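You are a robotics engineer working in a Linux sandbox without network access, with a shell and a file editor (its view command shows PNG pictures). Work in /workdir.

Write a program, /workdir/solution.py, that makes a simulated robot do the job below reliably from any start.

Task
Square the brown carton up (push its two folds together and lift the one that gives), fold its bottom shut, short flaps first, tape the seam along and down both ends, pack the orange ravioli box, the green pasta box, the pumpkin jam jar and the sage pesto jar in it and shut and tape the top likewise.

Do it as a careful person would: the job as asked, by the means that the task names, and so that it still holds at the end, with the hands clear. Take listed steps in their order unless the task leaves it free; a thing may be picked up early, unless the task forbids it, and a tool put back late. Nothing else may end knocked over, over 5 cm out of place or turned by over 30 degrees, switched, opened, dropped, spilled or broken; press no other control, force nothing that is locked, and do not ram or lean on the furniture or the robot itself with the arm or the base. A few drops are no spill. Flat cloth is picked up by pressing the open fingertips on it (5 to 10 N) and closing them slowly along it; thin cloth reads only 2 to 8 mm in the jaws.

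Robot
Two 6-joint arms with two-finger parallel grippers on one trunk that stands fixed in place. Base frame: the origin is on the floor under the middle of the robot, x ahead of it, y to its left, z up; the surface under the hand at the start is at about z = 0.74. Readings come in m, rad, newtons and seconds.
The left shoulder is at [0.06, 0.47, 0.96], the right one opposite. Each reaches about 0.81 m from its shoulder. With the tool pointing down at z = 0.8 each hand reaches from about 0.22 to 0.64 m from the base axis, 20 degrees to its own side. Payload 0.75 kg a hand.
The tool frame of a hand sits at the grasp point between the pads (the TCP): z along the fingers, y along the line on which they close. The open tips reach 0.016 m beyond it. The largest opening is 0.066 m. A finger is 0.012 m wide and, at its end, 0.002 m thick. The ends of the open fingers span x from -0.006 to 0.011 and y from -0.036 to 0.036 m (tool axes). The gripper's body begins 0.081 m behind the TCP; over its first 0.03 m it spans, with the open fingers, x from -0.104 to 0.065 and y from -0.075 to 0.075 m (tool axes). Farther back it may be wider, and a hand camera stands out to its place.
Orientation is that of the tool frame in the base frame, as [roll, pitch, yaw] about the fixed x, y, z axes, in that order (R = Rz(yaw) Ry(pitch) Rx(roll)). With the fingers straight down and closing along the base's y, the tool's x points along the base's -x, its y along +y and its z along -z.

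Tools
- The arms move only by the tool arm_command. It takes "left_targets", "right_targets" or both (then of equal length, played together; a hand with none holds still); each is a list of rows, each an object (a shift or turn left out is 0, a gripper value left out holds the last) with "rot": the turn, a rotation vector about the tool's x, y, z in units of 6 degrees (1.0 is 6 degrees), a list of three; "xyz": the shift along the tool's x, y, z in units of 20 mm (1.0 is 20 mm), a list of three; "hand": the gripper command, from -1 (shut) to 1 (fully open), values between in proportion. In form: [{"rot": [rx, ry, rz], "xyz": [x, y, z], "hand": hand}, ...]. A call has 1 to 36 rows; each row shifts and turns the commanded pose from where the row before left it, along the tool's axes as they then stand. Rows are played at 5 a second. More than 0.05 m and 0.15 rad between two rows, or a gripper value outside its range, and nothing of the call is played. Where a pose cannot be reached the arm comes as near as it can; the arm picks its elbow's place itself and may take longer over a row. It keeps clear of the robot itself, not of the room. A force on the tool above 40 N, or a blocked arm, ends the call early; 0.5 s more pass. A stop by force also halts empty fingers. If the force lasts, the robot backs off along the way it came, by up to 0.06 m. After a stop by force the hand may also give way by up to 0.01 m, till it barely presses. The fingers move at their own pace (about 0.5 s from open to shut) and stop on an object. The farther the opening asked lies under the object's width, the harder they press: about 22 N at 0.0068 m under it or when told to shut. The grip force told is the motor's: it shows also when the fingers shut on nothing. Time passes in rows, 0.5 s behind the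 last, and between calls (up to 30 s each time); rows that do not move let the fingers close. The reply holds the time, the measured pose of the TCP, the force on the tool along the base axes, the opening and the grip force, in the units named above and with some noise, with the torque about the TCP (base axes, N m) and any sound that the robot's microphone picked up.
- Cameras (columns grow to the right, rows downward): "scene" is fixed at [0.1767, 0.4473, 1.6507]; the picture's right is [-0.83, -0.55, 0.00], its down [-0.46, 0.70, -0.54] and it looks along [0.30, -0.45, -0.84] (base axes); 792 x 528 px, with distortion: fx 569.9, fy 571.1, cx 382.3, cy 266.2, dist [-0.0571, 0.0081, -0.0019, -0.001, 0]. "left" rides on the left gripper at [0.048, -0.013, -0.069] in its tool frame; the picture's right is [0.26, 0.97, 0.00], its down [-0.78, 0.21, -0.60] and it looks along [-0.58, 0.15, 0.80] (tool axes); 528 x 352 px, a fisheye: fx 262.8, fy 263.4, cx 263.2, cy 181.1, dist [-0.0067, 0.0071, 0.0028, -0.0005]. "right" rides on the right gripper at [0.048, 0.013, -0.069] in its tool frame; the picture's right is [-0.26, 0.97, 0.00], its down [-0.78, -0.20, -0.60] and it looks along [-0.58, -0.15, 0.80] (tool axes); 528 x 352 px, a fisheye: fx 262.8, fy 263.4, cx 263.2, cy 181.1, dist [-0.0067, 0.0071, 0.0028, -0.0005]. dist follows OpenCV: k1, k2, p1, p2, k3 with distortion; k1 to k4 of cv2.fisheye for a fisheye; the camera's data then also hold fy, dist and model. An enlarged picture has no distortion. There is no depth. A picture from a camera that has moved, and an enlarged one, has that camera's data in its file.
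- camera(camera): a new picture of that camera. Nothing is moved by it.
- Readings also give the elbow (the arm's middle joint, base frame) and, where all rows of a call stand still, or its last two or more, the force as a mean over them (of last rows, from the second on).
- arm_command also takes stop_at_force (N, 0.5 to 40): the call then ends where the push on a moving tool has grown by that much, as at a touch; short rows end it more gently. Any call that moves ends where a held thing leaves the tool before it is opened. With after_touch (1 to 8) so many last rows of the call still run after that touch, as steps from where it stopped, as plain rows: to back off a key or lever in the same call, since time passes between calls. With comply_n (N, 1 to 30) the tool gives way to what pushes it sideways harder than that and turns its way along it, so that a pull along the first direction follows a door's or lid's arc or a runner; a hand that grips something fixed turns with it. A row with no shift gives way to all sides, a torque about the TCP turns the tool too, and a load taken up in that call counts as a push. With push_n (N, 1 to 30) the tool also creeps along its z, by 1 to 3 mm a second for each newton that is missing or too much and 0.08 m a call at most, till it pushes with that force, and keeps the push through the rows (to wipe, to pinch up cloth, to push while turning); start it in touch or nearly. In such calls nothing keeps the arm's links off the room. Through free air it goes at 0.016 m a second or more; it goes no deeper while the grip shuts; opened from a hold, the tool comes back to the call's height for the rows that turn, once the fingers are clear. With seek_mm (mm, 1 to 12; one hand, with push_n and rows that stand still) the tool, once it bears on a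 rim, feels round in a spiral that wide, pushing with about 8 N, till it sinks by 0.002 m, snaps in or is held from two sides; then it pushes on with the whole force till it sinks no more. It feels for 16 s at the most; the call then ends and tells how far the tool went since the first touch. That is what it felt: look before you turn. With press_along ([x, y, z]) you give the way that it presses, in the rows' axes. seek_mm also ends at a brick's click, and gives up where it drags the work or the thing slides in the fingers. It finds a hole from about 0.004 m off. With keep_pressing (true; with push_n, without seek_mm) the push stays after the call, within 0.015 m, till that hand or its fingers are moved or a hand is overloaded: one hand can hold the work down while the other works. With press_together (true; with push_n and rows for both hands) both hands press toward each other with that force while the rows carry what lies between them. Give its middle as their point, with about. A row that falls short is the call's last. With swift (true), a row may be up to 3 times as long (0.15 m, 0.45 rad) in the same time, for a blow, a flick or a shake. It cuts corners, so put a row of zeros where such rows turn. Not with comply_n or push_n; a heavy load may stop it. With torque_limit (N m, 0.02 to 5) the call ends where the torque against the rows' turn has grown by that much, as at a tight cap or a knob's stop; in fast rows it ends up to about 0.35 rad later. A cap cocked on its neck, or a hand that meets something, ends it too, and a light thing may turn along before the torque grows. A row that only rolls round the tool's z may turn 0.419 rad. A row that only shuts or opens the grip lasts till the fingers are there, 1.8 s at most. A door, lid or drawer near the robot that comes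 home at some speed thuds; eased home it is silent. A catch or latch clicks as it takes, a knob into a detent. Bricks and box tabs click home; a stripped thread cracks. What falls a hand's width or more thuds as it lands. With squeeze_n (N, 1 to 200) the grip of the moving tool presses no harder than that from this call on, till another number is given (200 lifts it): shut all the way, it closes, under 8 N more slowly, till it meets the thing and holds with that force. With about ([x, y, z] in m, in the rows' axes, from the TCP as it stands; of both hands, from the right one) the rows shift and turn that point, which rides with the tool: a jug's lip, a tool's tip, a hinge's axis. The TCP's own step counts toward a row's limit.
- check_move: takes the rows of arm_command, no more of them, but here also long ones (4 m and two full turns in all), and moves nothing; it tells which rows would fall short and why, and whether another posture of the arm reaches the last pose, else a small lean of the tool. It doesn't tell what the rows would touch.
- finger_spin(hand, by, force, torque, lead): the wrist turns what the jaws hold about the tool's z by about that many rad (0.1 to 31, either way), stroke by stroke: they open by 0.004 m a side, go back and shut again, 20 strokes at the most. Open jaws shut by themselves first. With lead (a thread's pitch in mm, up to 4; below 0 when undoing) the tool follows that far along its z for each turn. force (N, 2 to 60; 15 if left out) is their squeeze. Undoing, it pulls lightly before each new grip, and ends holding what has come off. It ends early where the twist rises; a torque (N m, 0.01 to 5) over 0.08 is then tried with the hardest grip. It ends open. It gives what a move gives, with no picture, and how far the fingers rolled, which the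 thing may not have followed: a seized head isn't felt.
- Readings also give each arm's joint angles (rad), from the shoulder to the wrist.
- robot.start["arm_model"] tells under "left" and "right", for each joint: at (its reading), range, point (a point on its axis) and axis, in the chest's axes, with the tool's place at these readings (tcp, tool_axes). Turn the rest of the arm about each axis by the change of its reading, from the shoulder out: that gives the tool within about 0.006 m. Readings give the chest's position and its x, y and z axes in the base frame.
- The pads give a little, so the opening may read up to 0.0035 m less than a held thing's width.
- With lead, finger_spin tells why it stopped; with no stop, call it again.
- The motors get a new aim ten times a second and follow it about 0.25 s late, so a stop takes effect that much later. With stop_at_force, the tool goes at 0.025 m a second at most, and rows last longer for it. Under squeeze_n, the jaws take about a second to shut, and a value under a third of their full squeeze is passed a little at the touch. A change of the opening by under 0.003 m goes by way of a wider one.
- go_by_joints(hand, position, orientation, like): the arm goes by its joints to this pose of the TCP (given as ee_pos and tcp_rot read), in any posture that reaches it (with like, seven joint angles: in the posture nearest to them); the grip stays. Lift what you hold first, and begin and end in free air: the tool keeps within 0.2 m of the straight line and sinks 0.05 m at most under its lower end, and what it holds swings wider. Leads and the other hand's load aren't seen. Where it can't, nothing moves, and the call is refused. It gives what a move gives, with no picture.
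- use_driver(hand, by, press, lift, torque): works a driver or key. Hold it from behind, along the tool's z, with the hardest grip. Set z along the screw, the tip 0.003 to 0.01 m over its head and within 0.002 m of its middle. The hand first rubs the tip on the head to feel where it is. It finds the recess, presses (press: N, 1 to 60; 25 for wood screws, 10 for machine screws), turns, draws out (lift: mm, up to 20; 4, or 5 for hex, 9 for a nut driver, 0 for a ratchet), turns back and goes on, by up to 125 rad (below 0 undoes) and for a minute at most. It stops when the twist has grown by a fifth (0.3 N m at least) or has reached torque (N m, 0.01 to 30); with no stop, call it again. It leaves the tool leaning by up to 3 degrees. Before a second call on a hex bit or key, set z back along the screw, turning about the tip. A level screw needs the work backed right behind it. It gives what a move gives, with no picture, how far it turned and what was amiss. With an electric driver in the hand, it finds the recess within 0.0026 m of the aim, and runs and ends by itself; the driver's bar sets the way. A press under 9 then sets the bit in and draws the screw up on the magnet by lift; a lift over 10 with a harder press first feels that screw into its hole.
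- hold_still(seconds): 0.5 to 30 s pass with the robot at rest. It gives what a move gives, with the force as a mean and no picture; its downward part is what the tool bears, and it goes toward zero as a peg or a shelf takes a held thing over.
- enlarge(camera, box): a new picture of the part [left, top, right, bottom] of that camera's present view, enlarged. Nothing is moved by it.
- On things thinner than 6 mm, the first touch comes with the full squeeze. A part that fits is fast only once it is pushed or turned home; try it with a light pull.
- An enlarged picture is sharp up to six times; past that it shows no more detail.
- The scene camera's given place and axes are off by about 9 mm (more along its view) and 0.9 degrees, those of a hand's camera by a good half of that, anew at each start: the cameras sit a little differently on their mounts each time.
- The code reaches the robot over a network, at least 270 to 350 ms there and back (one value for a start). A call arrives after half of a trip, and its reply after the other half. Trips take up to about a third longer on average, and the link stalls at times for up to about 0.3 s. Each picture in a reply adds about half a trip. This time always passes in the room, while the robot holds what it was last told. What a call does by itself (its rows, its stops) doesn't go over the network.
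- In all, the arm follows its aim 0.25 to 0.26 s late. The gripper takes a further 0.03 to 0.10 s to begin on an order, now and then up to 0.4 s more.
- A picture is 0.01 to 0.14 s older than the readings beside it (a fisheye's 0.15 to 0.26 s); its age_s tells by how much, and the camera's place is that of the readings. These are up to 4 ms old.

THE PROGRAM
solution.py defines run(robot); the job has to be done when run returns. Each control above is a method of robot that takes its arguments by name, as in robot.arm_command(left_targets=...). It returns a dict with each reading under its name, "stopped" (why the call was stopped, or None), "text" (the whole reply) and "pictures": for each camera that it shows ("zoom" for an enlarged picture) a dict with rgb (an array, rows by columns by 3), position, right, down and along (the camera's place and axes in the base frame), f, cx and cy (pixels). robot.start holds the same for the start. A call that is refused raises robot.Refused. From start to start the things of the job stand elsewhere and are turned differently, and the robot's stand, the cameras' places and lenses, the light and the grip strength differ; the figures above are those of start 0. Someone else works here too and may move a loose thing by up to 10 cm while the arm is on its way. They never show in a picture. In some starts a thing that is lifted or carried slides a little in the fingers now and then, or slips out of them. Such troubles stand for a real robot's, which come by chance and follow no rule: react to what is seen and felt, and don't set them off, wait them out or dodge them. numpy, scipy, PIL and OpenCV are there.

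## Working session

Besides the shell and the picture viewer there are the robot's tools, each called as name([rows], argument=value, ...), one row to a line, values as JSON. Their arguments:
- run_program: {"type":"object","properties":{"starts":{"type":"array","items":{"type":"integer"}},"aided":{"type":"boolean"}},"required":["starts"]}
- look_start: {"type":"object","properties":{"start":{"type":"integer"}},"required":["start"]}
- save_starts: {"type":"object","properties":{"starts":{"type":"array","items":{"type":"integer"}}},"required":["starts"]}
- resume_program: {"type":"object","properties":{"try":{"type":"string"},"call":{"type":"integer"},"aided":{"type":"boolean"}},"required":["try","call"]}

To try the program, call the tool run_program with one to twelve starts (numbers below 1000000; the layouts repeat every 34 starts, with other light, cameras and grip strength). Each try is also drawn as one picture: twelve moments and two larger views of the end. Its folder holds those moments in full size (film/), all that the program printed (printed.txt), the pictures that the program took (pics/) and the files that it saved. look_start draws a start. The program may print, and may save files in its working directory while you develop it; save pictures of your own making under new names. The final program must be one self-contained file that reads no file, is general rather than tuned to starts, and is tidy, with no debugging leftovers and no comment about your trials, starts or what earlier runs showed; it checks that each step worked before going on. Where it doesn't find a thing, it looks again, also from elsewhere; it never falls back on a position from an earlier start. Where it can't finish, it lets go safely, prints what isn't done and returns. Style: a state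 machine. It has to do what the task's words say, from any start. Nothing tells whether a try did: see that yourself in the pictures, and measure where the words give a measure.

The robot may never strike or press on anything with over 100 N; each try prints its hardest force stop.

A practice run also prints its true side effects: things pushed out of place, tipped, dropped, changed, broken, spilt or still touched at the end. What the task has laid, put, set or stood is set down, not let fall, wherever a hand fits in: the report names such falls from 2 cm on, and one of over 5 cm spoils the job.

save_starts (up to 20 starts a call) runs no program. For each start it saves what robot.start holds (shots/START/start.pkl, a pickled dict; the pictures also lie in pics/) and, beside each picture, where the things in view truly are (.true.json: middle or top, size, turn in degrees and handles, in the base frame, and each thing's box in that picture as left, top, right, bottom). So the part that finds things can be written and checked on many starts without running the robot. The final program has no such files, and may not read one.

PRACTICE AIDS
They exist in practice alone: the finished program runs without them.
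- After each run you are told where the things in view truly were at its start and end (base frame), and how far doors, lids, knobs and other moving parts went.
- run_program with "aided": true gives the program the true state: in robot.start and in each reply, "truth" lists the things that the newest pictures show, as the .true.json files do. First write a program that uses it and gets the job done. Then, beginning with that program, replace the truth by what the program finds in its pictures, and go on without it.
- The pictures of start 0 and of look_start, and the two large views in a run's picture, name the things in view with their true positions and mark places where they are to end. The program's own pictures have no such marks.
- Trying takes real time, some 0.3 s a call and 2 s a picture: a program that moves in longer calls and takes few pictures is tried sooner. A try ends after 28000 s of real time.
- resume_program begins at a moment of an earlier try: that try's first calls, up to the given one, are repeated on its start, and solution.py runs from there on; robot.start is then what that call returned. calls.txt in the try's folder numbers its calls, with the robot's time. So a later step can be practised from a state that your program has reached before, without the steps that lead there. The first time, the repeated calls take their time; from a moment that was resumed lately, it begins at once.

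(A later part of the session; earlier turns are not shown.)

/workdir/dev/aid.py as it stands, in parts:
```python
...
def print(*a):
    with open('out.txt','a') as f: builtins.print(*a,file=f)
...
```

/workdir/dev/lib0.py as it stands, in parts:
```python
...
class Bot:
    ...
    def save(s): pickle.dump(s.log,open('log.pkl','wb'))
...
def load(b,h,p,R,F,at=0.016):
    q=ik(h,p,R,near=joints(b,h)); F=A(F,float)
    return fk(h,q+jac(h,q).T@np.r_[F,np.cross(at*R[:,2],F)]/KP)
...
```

View /workdir/runs/049_start30/film.png

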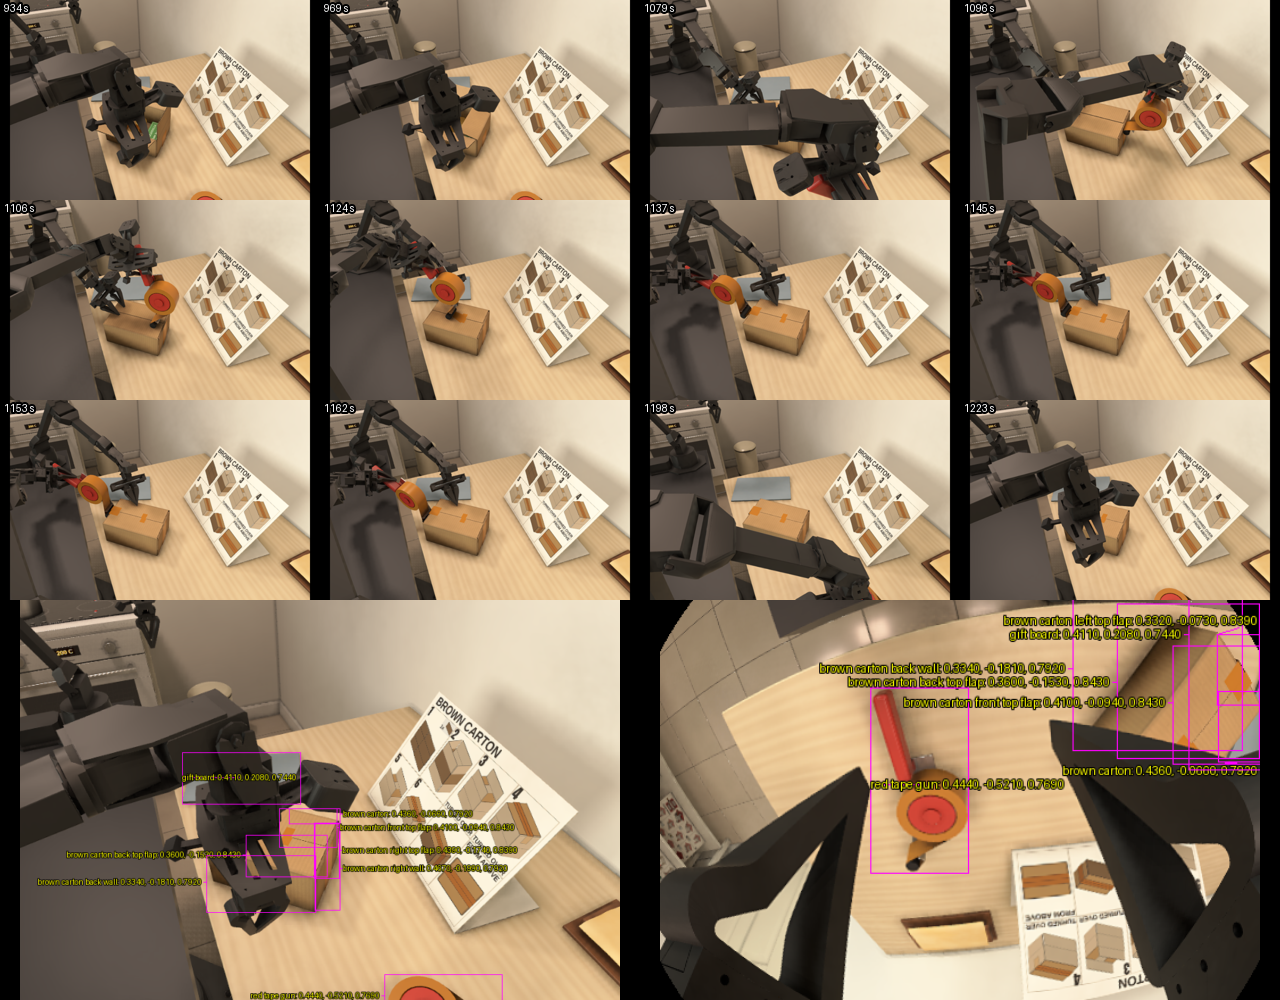

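```bash
cd /workdir && python3 - <<'E'
from PIL import Image
import glob
fs=sorted(glob.glob('runs/049_start30/pics/*.png')); print(fs[-4:])
L=[f for f in fs if 'left' in f][-1]; S=[f for f in fs if 'scene' in f]
import pickle
log=pickle.load(open('runs/049_start30/log.pkl','rb'))['log']; calls=[e[0] for e in log if e[1] in('camera','enlarge')]
M=dict(zip(calls[::-1],[f for f in fs if not f.split('/')[-1].startswith('000')][::-1]))
W=Image.new('RGB',(1320,680))
W.paste(Image.open(L).resize((660,440)),(0,0))
W.paste(Image.open(M[610]).crop((250,200,470,400)).resize((484,440),Image.LANCZOS),(660,0))
for j,n in enumerate((542,544,546,550,558)): W.paste(Image.open(M[n]).crop((290,200,510,400)).resize((264,240),Image.LANCZOS),(264*j,440))
W.save('tmp/a.png')
for e in log:
    if 540<=e[0]<=572 and 'heard' in e[3]['text']: print(e[0],[l for l in e[3]['text'].split('\n') if 'heard' in l])
E
```

```text
['runs/049_start30/pics/672_scene.png', 'runs/049_start30/pics/674_scene.png', 'runs/049_start30/pics/680_left.png', 'runs/049_start30/pics/683_scene.png']
541 ['heard: rip']
543 ['heard: snap, rip']
545 ['heard: rip']
559 ['heard: snap, rip']
569 ['heard: snap']
571 ['heard: rip']
```

View /workdir/tmp/a.png

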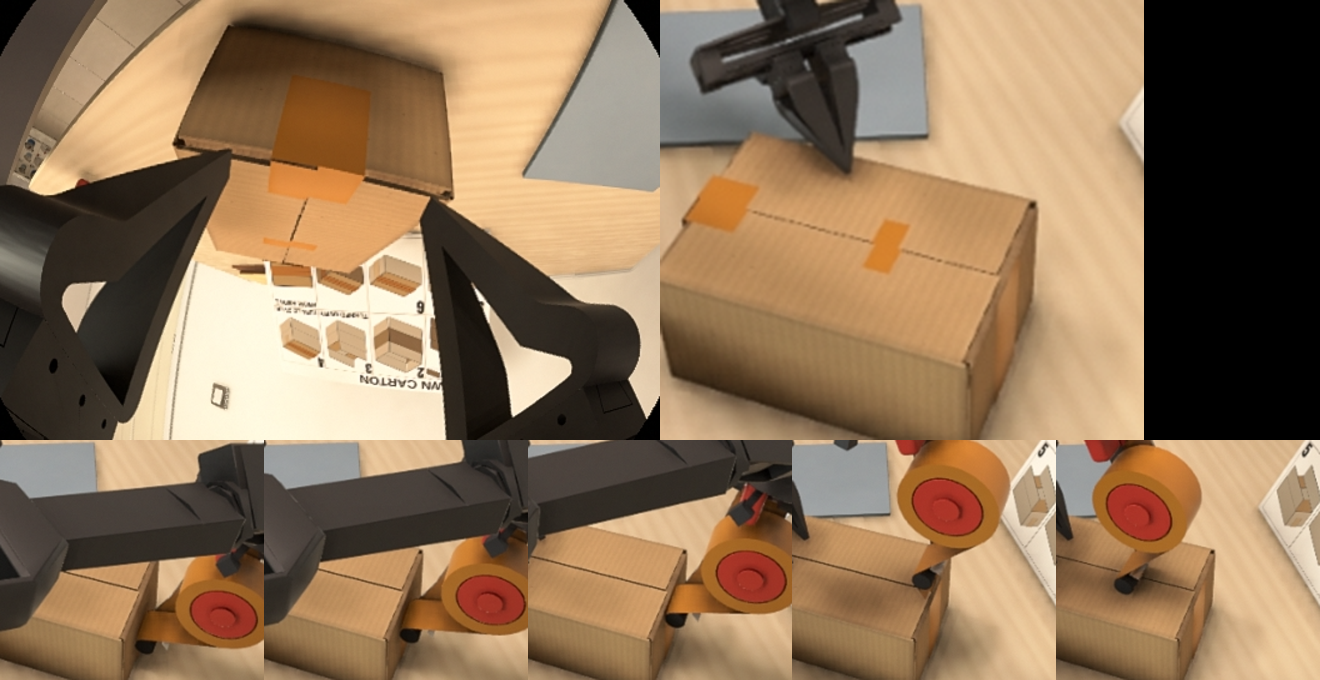

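```bash
cd /workdir && wc -l src/*.py dev/*.py && cat mk
```

```text
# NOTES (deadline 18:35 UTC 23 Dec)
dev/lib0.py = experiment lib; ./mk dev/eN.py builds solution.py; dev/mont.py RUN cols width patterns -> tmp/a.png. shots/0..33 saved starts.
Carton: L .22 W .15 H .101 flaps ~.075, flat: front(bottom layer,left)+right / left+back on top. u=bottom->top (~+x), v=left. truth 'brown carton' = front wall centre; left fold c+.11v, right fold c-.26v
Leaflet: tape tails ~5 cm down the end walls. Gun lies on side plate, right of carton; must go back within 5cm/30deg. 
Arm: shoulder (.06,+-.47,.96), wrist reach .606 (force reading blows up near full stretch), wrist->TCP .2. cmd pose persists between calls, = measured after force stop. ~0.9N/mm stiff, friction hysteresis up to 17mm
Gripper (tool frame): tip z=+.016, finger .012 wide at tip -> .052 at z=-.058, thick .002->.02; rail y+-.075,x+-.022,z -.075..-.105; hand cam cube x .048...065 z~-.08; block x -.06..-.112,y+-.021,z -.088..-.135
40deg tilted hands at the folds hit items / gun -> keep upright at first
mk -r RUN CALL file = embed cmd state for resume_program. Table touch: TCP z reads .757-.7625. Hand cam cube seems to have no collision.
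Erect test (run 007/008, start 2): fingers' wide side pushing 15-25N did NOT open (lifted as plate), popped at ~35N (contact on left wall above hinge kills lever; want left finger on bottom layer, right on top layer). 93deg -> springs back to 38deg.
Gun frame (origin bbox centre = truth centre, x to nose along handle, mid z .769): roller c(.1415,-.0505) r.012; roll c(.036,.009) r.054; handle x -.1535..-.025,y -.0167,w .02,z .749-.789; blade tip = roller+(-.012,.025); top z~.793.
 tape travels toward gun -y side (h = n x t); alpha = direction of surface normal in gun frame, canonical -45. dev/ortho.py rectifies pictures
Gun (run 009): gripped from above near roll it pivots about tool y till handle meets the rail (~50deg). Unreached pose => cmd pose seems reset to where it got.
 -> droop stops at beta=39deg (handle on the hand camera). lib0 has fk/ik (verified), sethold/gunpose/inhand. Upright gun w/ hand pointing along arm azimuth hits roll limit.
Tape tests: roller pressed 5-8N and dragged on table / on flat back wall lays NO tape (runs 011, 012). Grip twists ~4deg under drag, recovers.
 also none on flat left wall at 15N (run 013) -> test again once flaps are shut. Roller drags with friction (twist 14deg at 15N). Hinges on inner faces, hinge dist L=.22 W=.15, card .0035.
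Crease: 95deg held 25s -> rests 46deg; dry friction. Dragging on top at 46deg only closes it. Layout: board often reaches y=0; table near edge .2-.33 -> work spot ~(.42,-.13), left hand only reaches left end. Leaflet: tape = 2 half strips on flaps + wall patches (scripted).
Rail in lean plane (25deg) lands on jars 11cm away (46N spike). Near items: rail parallel to fold, lean<=25. Long thinking costs real time (check date).
   433 src/a_base.py
   160 src/c_moves.py
   587 src/d_job.py
    82 dev/aid.py
    15 dev/e1.py
     7 dev/e10.py
    34 dev/e11.py
     8 dev/e12.py
    15 dev/e13.py
    24 dev/e14.py
     4 dev/e15.py
    19 dev/e16.py
    13 dev/e17.py
     9 dev/e18.py
     8 dev/e19.py
    15 dev/e2.py
    10 dev/e20.py
    17 dev/e21.py
    15 dev/e3.py
    11 dev/e4.py
    15 dev/e5.py
    10 dev/e6.py
    20 dev/e7.py
    40 dev/e8.py
    22 dev/e9.py
    27 dev/erect.py
    52 dev/fake.py
    21 dev/fake_eyes.py
    53 dev/flap.py
    23 dev/gun.py
    23 dev/lay.py
   196 dev/lib0.py
    11 dev/log.py
    11 dev/mont.py
    14 dev/ortho.py
    15 dev/pics.py
    31 dev/reachflip.py
    21 dev/reachflip2.py
    13 dev/reachgun.py
    10 dev/reachtape.py
    17 dev/relay.py
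    33 dev/truth_eyes.py
    22 dev/x1.py
    14 dev/x2.py
  2200 total
#!/usr/bin/env python3
# mk [-r RUN STATE[:k]] [-s STOP] [-j JUMP] [-w watch,states] [-t] extra files...
import sys,glob,pickle,py_compile,os,base64
os.chdir('/workdir'); a=sys.argv[1:]; head=''; eyes='src/b_eyes.py'
while a and a[0].startswith('-'):
    o=a.pop(0)
    if o=='-r':
        run=sorted(glob.glob(f'runs/{a.pop(0)}*'))[-1]; name,_,k=a.pop(0).partition(':')
        n,st,m=[s for s in pickle.load(open(run+'/log.pkl','rb'))['snap'] if s[1]==name][int(k or 0)]
        head+=f'RESUME={base64.b64encode(m)!r}\n'; print('resume',run,'call',n); open('tmp/resume','w').write(f'{run} {n}')
    if o=='-s': head+=f'STOP={a.pop(0)!r}\n'
    if o=='-j': head+=f'JUMP={a.pop(0)!r}\n'
    if o=='-w': head+=f'WATCH={a.pop(0).split(",")!r}\n'
    if o=='-t': eyes='dev/truth_eyes.py'
open('solution.py','w').write(''.join(open(f).read() for f in['src/a_base.py',eyes,'src/c_moves.py','src/d_job.py','dev/aid.py']+a)+head)
py_compile.compile('solution.py',doraise=True)
```

```bash
cd /workdir && cat src/a_base.py
```

```text
"""Erect a flat carton, tape its bottom, pack four goods into it and tape its top.

The file has four parts: geometry, the arms, the eyes, and the job's state machine.
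Lengths are in metres and forces in newtons; joint angles are in radians, all others in degrees.
"""
import cv2
import numpy as np
from scipy.optimize import least_squares
from scipy.spatial.transform import Rotation

# ------------------------------------------------------------------------------------ geometry

X, Y, Z = np.eye(3)
NONE = np.zeros(3)
TABLE = 0.74
BOARD = 0.008                               # the gift board's thickness

LENGTH, WIDTH, HEIGHT, FLAP, CARD = 0.22, 0.15, 0.101, 0.075, 0.0035
LYING = TABLE + WIDTH / 2 + CARD            # height of the carton's middle: on a long wall,
ON_FLAPS = TABLE + FLAP + HEIGHT / 2        # on its open top flaps,
UPRIGHT = TABLE + CARD + HEIGHT / 2         # on its shut bottom


class Trouble(Exception):
    """A step did not work."""


def sin(degrees):
    return np.sin(np.radians(degrees))


def cos(degrees):
    return np.cos(np.radians(degrees))


def norm(vector):
    return np.linalg.norm(vector, axis=-1)


def unit(vector):
    return np.asarray(vector, float) / norm(vector)


def level(vector):
    return np.array([vector[0], vector[1], 0.0])


def at_height(point, z):
    return np.array([point[0], point[1], z])


def heading(vector):
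    return np.degrees(np.arctan2(vector[1], vector[0]))


def wrap(angle, period=360):
    return (angle + period / 2) % period - period / 2


def mix(a, b, s):
    return a + (b - a) * s


def ramp(s, begin, end):
    """0 up to begin, 1 from end on, linear between."""
    return float(np.clip((s - begin) / (end - begin), 0, 1))


def rotation(vector):
    return cv2.Rodrigues(np.asarray(vector, float))[0]


def turn(axis, degrees):
    return rotation(unit(axis) * np.radians(degrees))


def turn_between(a, b):
    """Rotation vector, in the axes a, that takes them to the axes b."""
    return Rotation.from_matrix(a.T @ b).as_rotvec()


def tool_axes(along, camera_side):
    along = unit(along)
    x = unit(camera_side - along * (along @ camera_side))
    return np.column_stack([x, np.cross(along, x), along])


def leaning(side, degrees):
    """Tool axes with the wrist leant from upright toward side, the camera under it."""
    return tool_axes(-Z * cos(degrees) - side * sin(degrees), side * cos(degrees) - Z * sin(degrees))


class Place:
    """Middle and heading of a thing: u is its level axis at that heading, v the one to its left."""

    def __init__(self, middle, yaw):
        self.middle = np.array(middle, float)
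        self.yaw = float(yaw)
        self.axes = turn(Z, yaw)
        self.u, self.v = self.axes[:, 0], self.axes[:, 1]

    def point(self, u=0.0, v=0.0, up=0.0):
        return self.middle + self.axes @ [u, v, up]

    def local(self, point):
        return (point - self.middle) @ self.axes

    def toward(self, other, s):
        return Place(mix(self.middle, other.middle, s), mix(self.yaw, other.yaw, s))

    def near(self, other, distance, degrees):
        return norm(level(self.middle - other.middle)) < distance and abs(self.yaw - other.yaw) < degrees


class Good(Place):
    """A thing to be packed, of a size along its own axes."""

    def __init__(self, name, middle, yaw):
        super().__init__(middle, yaw)
        self.name, self.round = name, "jar" in name
        self.size = np.array([0.05, 0.05, 0.048] if self.round else [0.11, 0.052, 0.04])


# ---------------------------------------------------------------------------------------- arms

TIP = np.array([0, 0, 0.016])               # the fingertips, in the tool's axes
OPEN = 0.066
WRIST = 0.1997                              # from the wrist to the TCP
FOREARM = 0.3
LONGEST = 0.586                             # from the shoulder to the wrist, short of a straight arm
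LEAST_BEND = 0.16
UPPER_ARM = np.array([0.06, 0, 0.3])
LOW = np.array([-3.054, -1.815, 0.035, -3.054, -1.8326, -3.054])
HIGH = np.array([3.054, 1.2217, 3.107, 3.054, 2.199, 3.054])
STIFFNESS = np.array([170, 265, 227, 75, 37, 15.0])                 # N m for each radian of lag
FRICTION = np.array([0.003, 0.015, 0.008, 0.003, 0.005, 0.005])     # lag of a moving joint
FLANGE = turn(Y, -90) @ np.diag([-1.0, 1, -1])
FAST, EASY, SLOW = 0.04, 0.018, 0.007       # paces: the way made in one row


class Aim:
    """Where a hand's working point is to be, how the tool is turned, the force to put out, and the opening."""

    def __init__(self, point, axes, force=NONE, opening=None):
        self.point, self.axes, self.force = np.array(point, float), axes, np.array(force, float)
        self.opening = opening

    def moved(self, shift, force=NONE):
        return Aim(self.point + shift, self.axes, force, self.opening)

    def opened(self, opening):
        return Aim(self.point, self.axes, self.force, opening)

    def toward(self, other, s):
        axes = self.axes @ rotation(turn_between(self.axes, other.axes) * s)
        return Aim(mix(self.point, other.point, s), axes, mix(self.force, other.force, s), other.opening)


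class Arm:
    """One arm: its kinematics, its readings, and what it was last told."""

    def __init__(self, name):
        self.name = name
        self.side = 1 if name == "left" else -1
        self.shoulder = np.array([0.06, 0.47 * self.side, 0.96])
        self.work = TIP                     # the point that aims refer to, in the tool's axes
        self.sag = np.zeros(6)              # lag of the joints that is not friction
        self.drag = np.zeros(6)             # the way each joint last moved, -1 to 1

    def read(self, reply):
        self.tcp = np.array(reply[self.name + "_ee_pos"])
        self.axes = Rotation.from_euler("xyz", reply[self.name + "_tcp_rot"]).as_matrix()
        self.joints = np.delete(reply[self.name + "_joint angles"], 2)
        self.force = np.array(reply[self.name + "_force"])
        self.opening = reply[self.name + "_grip_width"]

    @property
    def point(self):
        return self.tcp + self.axes @ self.work

    def restart(self):
        """Take the measured pose as the commanded one, as the robot does after a stop."""
        self.sent = (self.tcp, self.axes)
        self.planned = self.joints
        self.aim = Aim(self.point, self.axes)

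    def work_at(self, point):
        self.aim = self.aim.moved(self.aim.axes @ (point - self.work), self.aim.force)
        self.work = point

    def chain(self, q):
        """TCP, tool axes, elbow, wrist and the six joint axes at the joint angles q."""
        base = rotation(-self.side * q[0] * Z)
        elbow = self.shoulder + base @ rotation(q[1] * Y) @ UPPER_ARM
        fore = base @ rotation((q[1] + q[2] - np.pi / 2) * Y)
        wrist = elbow + FOREARM * fore[:, 0]
        rolled = fore @ rotation(-self.side * q[3] * X)
        axes = rolled @ rotation(q[4] * Y) @ rotation(-self.side * q[5] * X) @ FLANGE
        hinges = [-self.side * Z, base[:, 1], base[:, 1], -self.side * fore[:, 0], rolled[:, 1],
                  -self.side * axes[:, 2]]
        return wrist + WRIST * axes[:, 2], axes, elbow, wrist, hinges

    def aim_at(self, q):
        tcp, axes = self.chain(q)[:2]
        return Aim(tcp + axes @ self.work, axes)

    def to_wrist(self, aim):
        return aim.point - aim.axes @ (self.work + WRIST * Z) - self.shoulder

    def stretch(self, aim):
        """Distance of the wrist from the shoulder."""
        return norm(self.to_wrist(aim))

    def forearm(self, aim):
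        """The first three joints' angles for an aim, and the forearm's axes."""
        wrist = self.to_wrist(aim)
        upper = norm(UPPER_ARM)
        span = min(norm(wrist), upper + FOREARM - 0.006)
        azimuth = np.arctan2(wrist[1], wrist[0])
        rise = np.arctan2(wrist[2], norm(wrist[:2]))
        up = rise + np.arccos((upper ** 2 + span ** 2 - FOREARM ** 2) / (2 * upper * span))
        shoulder = np.pi / 2 - up - np.arctan2(UPPER_ARM[0], UPPER_ARM[2])
        pitch = np.arctan2(upper * np.sin(up) - span * np.sin(rise), span * np.cos(rise) - upper * np.cos(up))
        return ([-self.side * azimuth, shoulder, pitch - shoulder + np.pi / 2],
                rotation(azimuth * Z) @ rotation(pitch * Y))

    def eased(self, aim):
        """The aim with the hand leant just so far that neither the elbow nor the wrist is straight."""
        for _ in range(40):
            wrist, fore = self.to_wrist(aim), self.forearm(aim)[1]
            hand = aim.axes[:, 2] @ fore
            if norm(wrist) > LONGEST:
                hinge = np.cross(aim.point - self.shoulder, wrist)
            elif norm(hand[1:]) < LEAST_BEND:
                hinge = np.copysign(1, hand[1]) * fore[:, 2]
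            else:
                break
            aim = Aim(aim.point, turn(hinge, 1) @ aim.axes, aim.force, aim.opening)
        return aim

    def postures(self, aim):
        """The joint angles for an aim, with the wrist bent either way."""
        aim = self.eased(aim)
        joints, fore = self.forearm(aim)
        hand = fore.T @ aim.axes @ FLANGE.T
        twist, roll = np.arctan2(hand[1, 0], -hand[2, 0]), np.arctan2(hand[0, 1], hand[0, 2])
        bend = np.arccos(np.clip(hand[0, 0], -1, 1))
        return [np.array([*joints, -self.side * wrap(twist + flip, 2 * np.pi), sign * bend,
                          -self.side * wrap(roll + flip, 2 * np.pi)]) for flip, sign in ((0, 1), (np.pi, -1))]

    def solve(self, aim, near):
        both = [near + wrap(q - near, 2 * np.pi) for q in self.postures(aim)]
        return min(both, key=lambda q: np.abs(q - near).sum())

    def track(self, aims, q):
        """Joint angles along a row of aims, beginning near q."""
        path = []
        for aim in aims:
            q = self.solve(aim, q)
            path.append(q)

    def room(self, aims, q=None):
        """How far a row of aims keeps the arm from its joints' ends, from straight joints and from its own base."""
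        path = self.track(aims, self.postures(aims[0])[0] if q is None else q)
        wrists = np.array([self.to_wrist(aim) for aim in aims])
        return min((path - LOW).min(), (HIGH - path).min(), np.abs(path[:, 4]).min() - 0.2,
                   3 * (norm(wrists[:, :2]).min() - 0.12), 4 * (0.62 - norm(wrists).max()))

    def entry(self, aims):
        """The posture at the first aim from which the others can be followed, the usual one if it will do."""
        usual, flipped = self.postures(aims[0])
        return flipped if min(self.room(aims, flipped), 0.05) > self.room(aims, usual) + 0.1 else usual

    def jacobian(self, q):
        """How the working point shifts and the tool turns with each joint."""
        tcp, axes, elbow, wrist, hinges = self.chain(q)
        levers = tcp + axes @ self.work - np.array([self.shoulder, self.shoulder, elbow, wrist, wrist, wrist])
        return np.hstack([np.cross(hinges, levers), hinges]).T

    def row(self, q, aim):
        """The next row toward the joint angles q, led by the arm's lag and by the force of the aim."""
        self.drag = np.clip(self.drag + (q - self.planned) / 0.004, -1, 1)
        self.planned, self.aim = q, aim
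        led = q + self.sag + FRICTION * self.drag + aim.force @ self.jacobian(q)[:3] / STIFFNESS
        tcp, axes = self.chain(np.clip(led, LOW + 0.01, HIGH - 0.01))[:2]
        shift, spin = self.sent[1].T @ (tcp - self.sent[0]), turn_between(self.sent[1], axes)
        share = 1 / max(1, norm(shift) / 0.049, norm(spin) / 0.148)
        self.sent = (self.sent[0] + self.sent[1] @ shift * share, self.sent[1] @ rotation(spin * share))
        row = {"xyz": (shift * share / 0.02).tolist(), "rot": (np.degrees(spin * share) / 6).tolist()}
        if aim.opening is not None:
            row["hand"] = float(np.clip(2 * aim.opening / OPEN - 1, -1, 1))
        return row

    def adopt_wrist(self):
        """Near a straight wrist the robot may bend it the other way than planned."""
        if abs(self.joints[3] - self.planned[3]) > np.pi / 2:
            self.planned = self.solve(self.aim, self.joints)
            self.sag[3:] = 0

    def learn(self, gain):
        """Lead the joints further by what the arm fell short of its plan, but not along the force it puts out."""
        goal, weights = self.aim_at(self.planned), np.array([1, 1, 1, 0.2, 0.2, 0.2])
        push = self.aim.force / max(norm(self.aim.force), 1)
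        short = goal.point - self.point
        miss = weights * np.concatenate([short - push * (push @ short), self.axes @ turn_between(self.axes, goal.axes)])
        slope = weights[:, None] * self.jacobian(self.planned)
        step = np.linalg.solve(slope.T @ slope + 0.02 ** 2 * np.eye(6), slope.T @ miss)
        self.sag = np.clip(self.sag + gain * step, -0.1, 0.1)


class Rig:
    """Both arms, moved along paths. Where a pair is taken it is (left, right), None for a hand at rest."""

    def __init__(self, robot):
        self.robot = robot
        self.arms = self.left, self.right = Arm("left"), Arm("right")
        self.sounds = ""
        for arm in self.arms:
            arm.read(robot.start)
            arm.restart()

    def call(self, control, **arguments):
        reply = getattr(self.robot, control)(**arguments)
        if "left_ee_pos" in reply:
            for arm in self.arms:
                arm.read(reply)
        self.sounds += "".join(line for line in reply["text"].splitlines() if line.startswith("heard"))
        return reply

    def wait(self, seconds):
        parts = int(np.ceil(seconds / 30))
        for _ in range(parts):
            self.call("hold_still", seconds=max(0.5, seconds / parts))

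    @staticmethod
    def smoothed(paths):
        """The paths with rows added where a joint would turn too fast."""
        joints = {arm: np.array([arm.planned] + [q for q, _ in path]) for arm, path in paths.items()}
        largest = np.max([np.abs(np.diff(q, axis=0)).max(axis=1) for q in joints.values()], axis=0)
        parts = np.maximum(1, np.ceil(largest / 0.17)).astype(int)
        return {arm: [(mix(q[k], q[k + 1], (part + 1) / count), paths[arm][k][1])
                      for k, count in enumerate(parts) for part in range(count)] for arm, q in joints.items()}

    def play(self, paths, learn=0.0, **options):
        """Play rows of (joint angles, aim) for the arms in paths; False if the robot stopped early."""
        paths = self.smoothed(paths)
        for first in range(0, max(map(len, paths.values())), 36):
            targets = {arm.name + "_targets": [arm.row(*step) for step in path[first:first + 36]]
                       for arm, path in paths.items()}
            reply = self.call("arm_command", **targets, **options)
            if reply["stopped"] or "out of reach" in reply["text"]:
                for arm in paths:
                    arm.restart()
                return False
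        for arm in paths:
            arm.adopt_wrist()
            arm.learn(learn)
        return True

    @staticmethod
    def timing(path, pace):
        """The values of s at which to take rows from path(s), a pair of aims for s from 0 to 1."""
        marks = np.linspace(0, 1, 25)
        pairs = [path(s) for s in marks]
        costs = [max(max(norm(b.point - a.point) + norm(b.force - a.force) * 0.0012,
                         norm(turn_between(a.axes, b.axes)) * max(0.2, pace / 0.13))
                     for a, b in zip(*two) if a) for two in zip(pairs, pairs[1:])]
        spent = np.concatenate([[0], np.cumsum(costs) + 1e-9 * marks[1:]])
        return np.interp(np.linspace(0, spent[-1], max(2, int(np.ceil(spent[-1] / pace))) + 1)[1:], spent, marks)

    def follow(self, path, pace=EASY, **options):
        """Move along path(s), a pair of aims for s from 0 to 1."""
        pairs = [path(s) for s in self.timing(path, pace)]
        return self.play({arm: list(zip(arm.track(aims, arm.planned), aims))
                          for arm, aims in zip(self.arms, zip(*pairs)) if aims[0]}, **options)

    def insist(self, path, parts, pace=EASY, learn=0.7, **options):
        """Follow a path in parts, leading the arms further after each by what a load held them back."""
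        return all(self.follow(lambda s: path((part + s) / parts), pace, learn=learn, **options)
                   for part in range(parts))

    def go(self, *pairs, pace=EASY, **options):
        """Move in straight lines through pairs of aims."""
        stops = [[arm.aim if aim else None for arm, aim in zip(self.arms, pairs[0])], *pairs]

        def path(s):
            leg = min(int(s * len(pairs)), len(pairs) - 1)
            return [a and a.toward(b, s * len(pairs) - leg) for a, b in zip(stops[leg], stops[leg + 1])]
        return self.follow(path, pace, **options)

    def reach(self, *pairs, within=0.003, **options):
        """Move through free air, and make up for what is missing at the end."""
        done = self.go(*pairs, learn=1.0, **options)
        for _ in range(2):
            if done and any(aim and norm(arm.point - aim.point) > within for arm, aim in zip(self.arms, pairs[-1])):
                done = self.go(pairs[-1], learn=0.7)
        return done

    def swing(self, postures, openings=(None, None)):
        """Move through free air by the joints, to a pair of postures."""
        for arm, q in zip(self.arms, postures):
            if q is not None and q[4] * arm.planned[4] < 0:
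                self.flip_wrist(arm, q)
        moves = [(arm, arm.planned, q, opening) for arm, q, opening in zip(self.arms, postures, openings)
                 if q is not None]
        marks = self.timing(lambda s: [arm.aim_at(mix(begin, end, s)) for arm, begin, end, _ in moves], FAST)
        return self.play({arm: [(q, arm.aim_at(q).opened(opening)) for q in mix(begin, end, marks[:, None])]
                          for arm, begin, end, opening in moves}, learn=1.0)

    def flip_wrist(self, arm, q):
        tcp, axes = arm.chain(q)[:2]
        self.call("go_by_joints", hand=arm.name, position=tcp.tolist(), like=np.insert(q, 2, 0).tolist(),
                  orientation=Rotation.from_matrix(axes).as_euler("xyz").tolist())
        arm.restart()
        arm.sent = (tcp, axes)

    def only(self, arm, aim):
        return [aim if other is arm else None for other in self.arms]

    def enter(self, *pairs):
        """Swing to the first of some pairs of aims, in postures from which the others can be followed."""
        return self.swing([arm.entry(aims) if aims[0] else None for arm, aims in zip(self.arms, zip(*pairs))],
                          [aim and aim.opening for aim in pairs[0]])

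    def grip(self, arm, opening, rows=4, **options):
        return self.play({arm: [(arm.planned, arm.aim.opened(opening))] * rows}, **options)

    def rise(self, z, arms=None, **options):
        """Lift the hands straight up till their working points are no lower than z."""
        pair = [arm.aim.moved(Z * (z - arm.aim.point[2])) if arm in (arms or self.arms) and arm.aim.point[2] < z - 0.005
                else None for arm in self.arms]
        return not any(pair) or self.go(pair, pace=FAST, learn=1.0, **options)
```

```bash
cd /workdir && cat src/c_moves.py
```

```text
# ------------------------------------------------------------------------------- hands on the carton

CLEAR = 1.03                                # fingertips this high pass over everything on the table
SQUEEZE = 13
GRIP_DEPTH = 0.019                          # from the top of a good down to the fingertips
PACKING_LEAN = 5
HALF = LENGTH / 2 + CARD                    # from the carton's middle to the outside of an end wall


def lifted(pair, height):
    return [aim and aim.moved(Z * height) for aim in pair]


def raised(pair, z=CLEAR):
    return [aim and aim.moved(Z * max(0, z - aim.point[2])) for aim in pair]


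def samples(path, count=12):
    return [path(s) for s in np.linspace(0, 1, count + 1)]


def resting(arm):
    return Aim([0.27, 0.42 * arm.side, 1.05], leaning(-X, 0), opening=OPEN)


def diagonal(angle):
    """Distance between the two folds of the flat carton when its corners have opened to an angle."""
    return np.sqrt(LENGTH ** 2 + WIDTH ** 2 + 2 * LENGTH * WIDTH * cos(angle))


def on_flat(flat, up, force=0.0):
    """A fingertip of each hand on the flat carton."""
    return [Aim(flat.point(0, along, 0.011 + up), leaning(np.sign(along) * flat.v, lean), -Z * force, 0.0)
            for along, lean in ((0.155, 25), (-0.09, 5))]


def on_folds(fold, v, angle, tilt, force):
    """Both hands on the folds of a carton opened to an angle, its left fold lifted by a tilt."""
    slope = angle - tilt
    crease = fold - v * LENGTH
    left = crease + v * LENGTH * cos(tilt) + Z * (LENGTH * sin(tilt) + 0.011 * ramp(angle, 40, 90))
    right = at_height(crease - v * (WIDTH * cos(slope) + 0.011),
                      TABLE + CARD + WIDTH * sin(slope) - mix(0.006, 0.014, ramp(angle, 10, 60)))
    push = unit(left - right) * force
    return (Aim(left, leaning(v, np.clip(slope - 33, 19, 52)), -0.6 * push, 0.04),
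            Aim(right, leaning(-v, max(15, tilt - 30)), push, 0.04))


def on_ends(box, gap=0.0, force=0.0):
    """The open fingertips of both hands against the end walls."""
    return [Aim(box.point(0, side * (HALF + 0.004 + gap), 0.018), leaning(side * box.v, 31), -side * box.v * force, OPEN)
            for side in (1, -1)]


def on_pivots(place, roll, gap=0.0, force=0.0):
    """The shut fingertips edge on against the end walls, rolled about the level line through a place."""
    pair = []
    for side, first, last in ((1, 22, 31), (-1, 26, 36)):
        slope = mix(first, last, roll / 180) * cos(roll) - side * 8 * sin(roll)
        axes = turn(place.v, -roll) @ leaning(side * place.v, 90 - slope) @ turn(Z, -90)
        pair.append(Aim(place.point(0, side * (HALF + 0.001 + gap)), axes, -side * place.v * force, 0.0))
    return pair


def by_flap(place, tilt, slant, opening=None):
    """The right jaws across the edge of a long flap, which is level at a tilt of 0 and upright at 90."""
    axes = place.axes @ turn(Y, tilt) @ tool_axes([cos(slant), sin(slant), 0], -Y)
    return None, Aim(place.middle, axes, opening=opening)


def on_flap(hinge, inward, angle, radius, off):
    """A point off the outer face of a flap that is folded inward from upright by an angle."""
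    return hinge + radius * (Z * cos(angle) + inward * sin(angle)) + off * (Z * sin(angle) - inward * cos(angle))


def on_short_flaps(box, angle, off):
    """The shut fingers on both short flaps, turned so that they pass between the long ones."""
    pair = []
    for side in (1, -1):
        axes = leaning(side * box.v, mix(32, 17, ramp(angle, 80, 145))) @ turn(Z, -90 * side)
        hinge = box.point(0, side * LENGTH / 2, HEIGHT / 2 - CARD)
        pair.append(Aim(on_flap(hinge, -side * box.v, angle, 0.044, off), axes, opening=0.0))
    return pair


def on_near_corner(far, corner, gap=0.0):
    """The shut left fingertips on the left wall, near the corner that is opposite the middle of the far wall."""
    point = far.point(-0.13 * sin(corner), 0.13 * cos(corner) + HALF + gap, 0.025)
    return Aim(point, leaning(far.v, 42), opening=0.0), None


def on_long_flaps(box, angle, off, along=(0.02, 0.02), lean=43):
    """One left fingertip on the far flap, and both right fingertips on the near one."""
    radius = mix(0.06, 0.05, ramp(angle, 30, 90))
    far = box.point(WIDTH / 2 + 0.034, along[0] + 0.015 * ramp(angle, 60, 90), HEIGHT / 2)
    near = box.point(-WIDTH / 2, along[1], HEIGHT / 2)
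    return (Aim(on_flap(far, -box.u, angle, radius, off), leaning(box.v, 36), opening=OPEN),
            Aim(on_flap(near, box.u, angle, radius, off), leaning(-box.u, lean), opening=OPEN))


def between_short_flaps(box, up, opening):
    """The right fingers in the gap between the short flaps' ends, clear of the far flap."""
    return Aim(box.point(-0.033, 0, HEIGHT / 2 + up), leaning(-box.u, 18), opening=opening)


def in_long_flaps(box, angle, off):
    """The shut fingers inside the long flaps, bent outward by an angle: the left at the near one."""
    near, far = (on_flap(box.point(side * WIDTH / 2, 0, HEIGHT / 2), side * box.u, angle, 0.056, off) for side in (-1, 1))
    return (Aim(near, leaning(box.v, mix(42, 50, ramp(angle, 20, 80))), opening=0.0),
            Aim(far, leaning(-box.v, 25), opening=0.0))


def astride_seam(box, angle, off, force=0.0):
    """The left fingertips on both long flaps, near the left end of the seam."""
    radius = 0.052
    point = box.point(0, 0.07, HEIGHT / 2 + radius * cos(angle) + off)
    return Aim(point, leaning(box.v, 42), -Z * force, min(OPEN, WIDTH - 2 * radius * sin(angle))), None


def beside_seam(box, off, force=0.0):
    """The shut left fingers on the far flap, leant out of the tape gun's way."""
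    point = box.point(0.052, 0.02, HEIGHT / 2 + CARD + off)
    return Aim(point, leaning(turn(Z, 50) @ box.u, 50), -Z * force, 0.0), None


class Hold:
    """How the tape gun sits in the right hand: its axes and its roller's middle, in the tool's axes."""

    def __init__(self, axes, roller):
        self.axes, self.roller = axes, np.array(roller, float)

    def aim(self, box, along, up, rake, push=0.0, lift=0.0):
        """The roller over the seam, up from the carton's top; the handle is raked forward by an angle."""
        nose = -Z * cos(rake) - box.v * sin(rake)
        gun = np.column_stack([nose, np.cross(-box.u, nose), -box.u])
        point = box.point(0, along, HEIGHT / 2 + CARD + up)
        return None, Aim(point, gun @ self.axes.T, box.v * push + Z * lift)


def hand_corners(aim):
    """The outermost points of the gripper's rail, its motor and its camera."""
    corners = [[x, y, -0.091] for x in (-0.022, 0.022) for y in (-0.075, 0.075)]
    corners += [[x, y, -0.1] for x in (-0.112, 0.065) for y in (-0.021, 0.021)]
    return aim.point + np.array(corners) @ aim.axes.T


def on_good(good, side, lean, sideways=0.0):
    """The open jaws across a good, the wrist leant toward a side that is square to the closing line."""
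    axes = leaning(side, lean) @ turn(X, sideways)
    point = at_height(good.middle, good.middle[2] + good.size[2] / 2 - GRIP_DEPTH - 0.004 * sin(lean) - 0.02 * sin(abs(sideways)))
    return Aim(point + level(axes[:, 2]) * 0.008, axes, opening=OPEN)


def in_carton(box, good, across, along, lean):
    """The right hand with a good just over the carton's floor, the wrist leant away from the nearer end wall."""
    axes = turn(box.u, np.copysign(lean, along)) @ leaning(-box.u, PACKING_LEAN)
    height = (good.size[2] - GRIP_DEPTH) * cos(lean) + good.size[1] / 2 * sin(lean)
    return Aim(at_height(box.point(across, along), TABLE + 2 * CARD + height + 0.001), axes)
```

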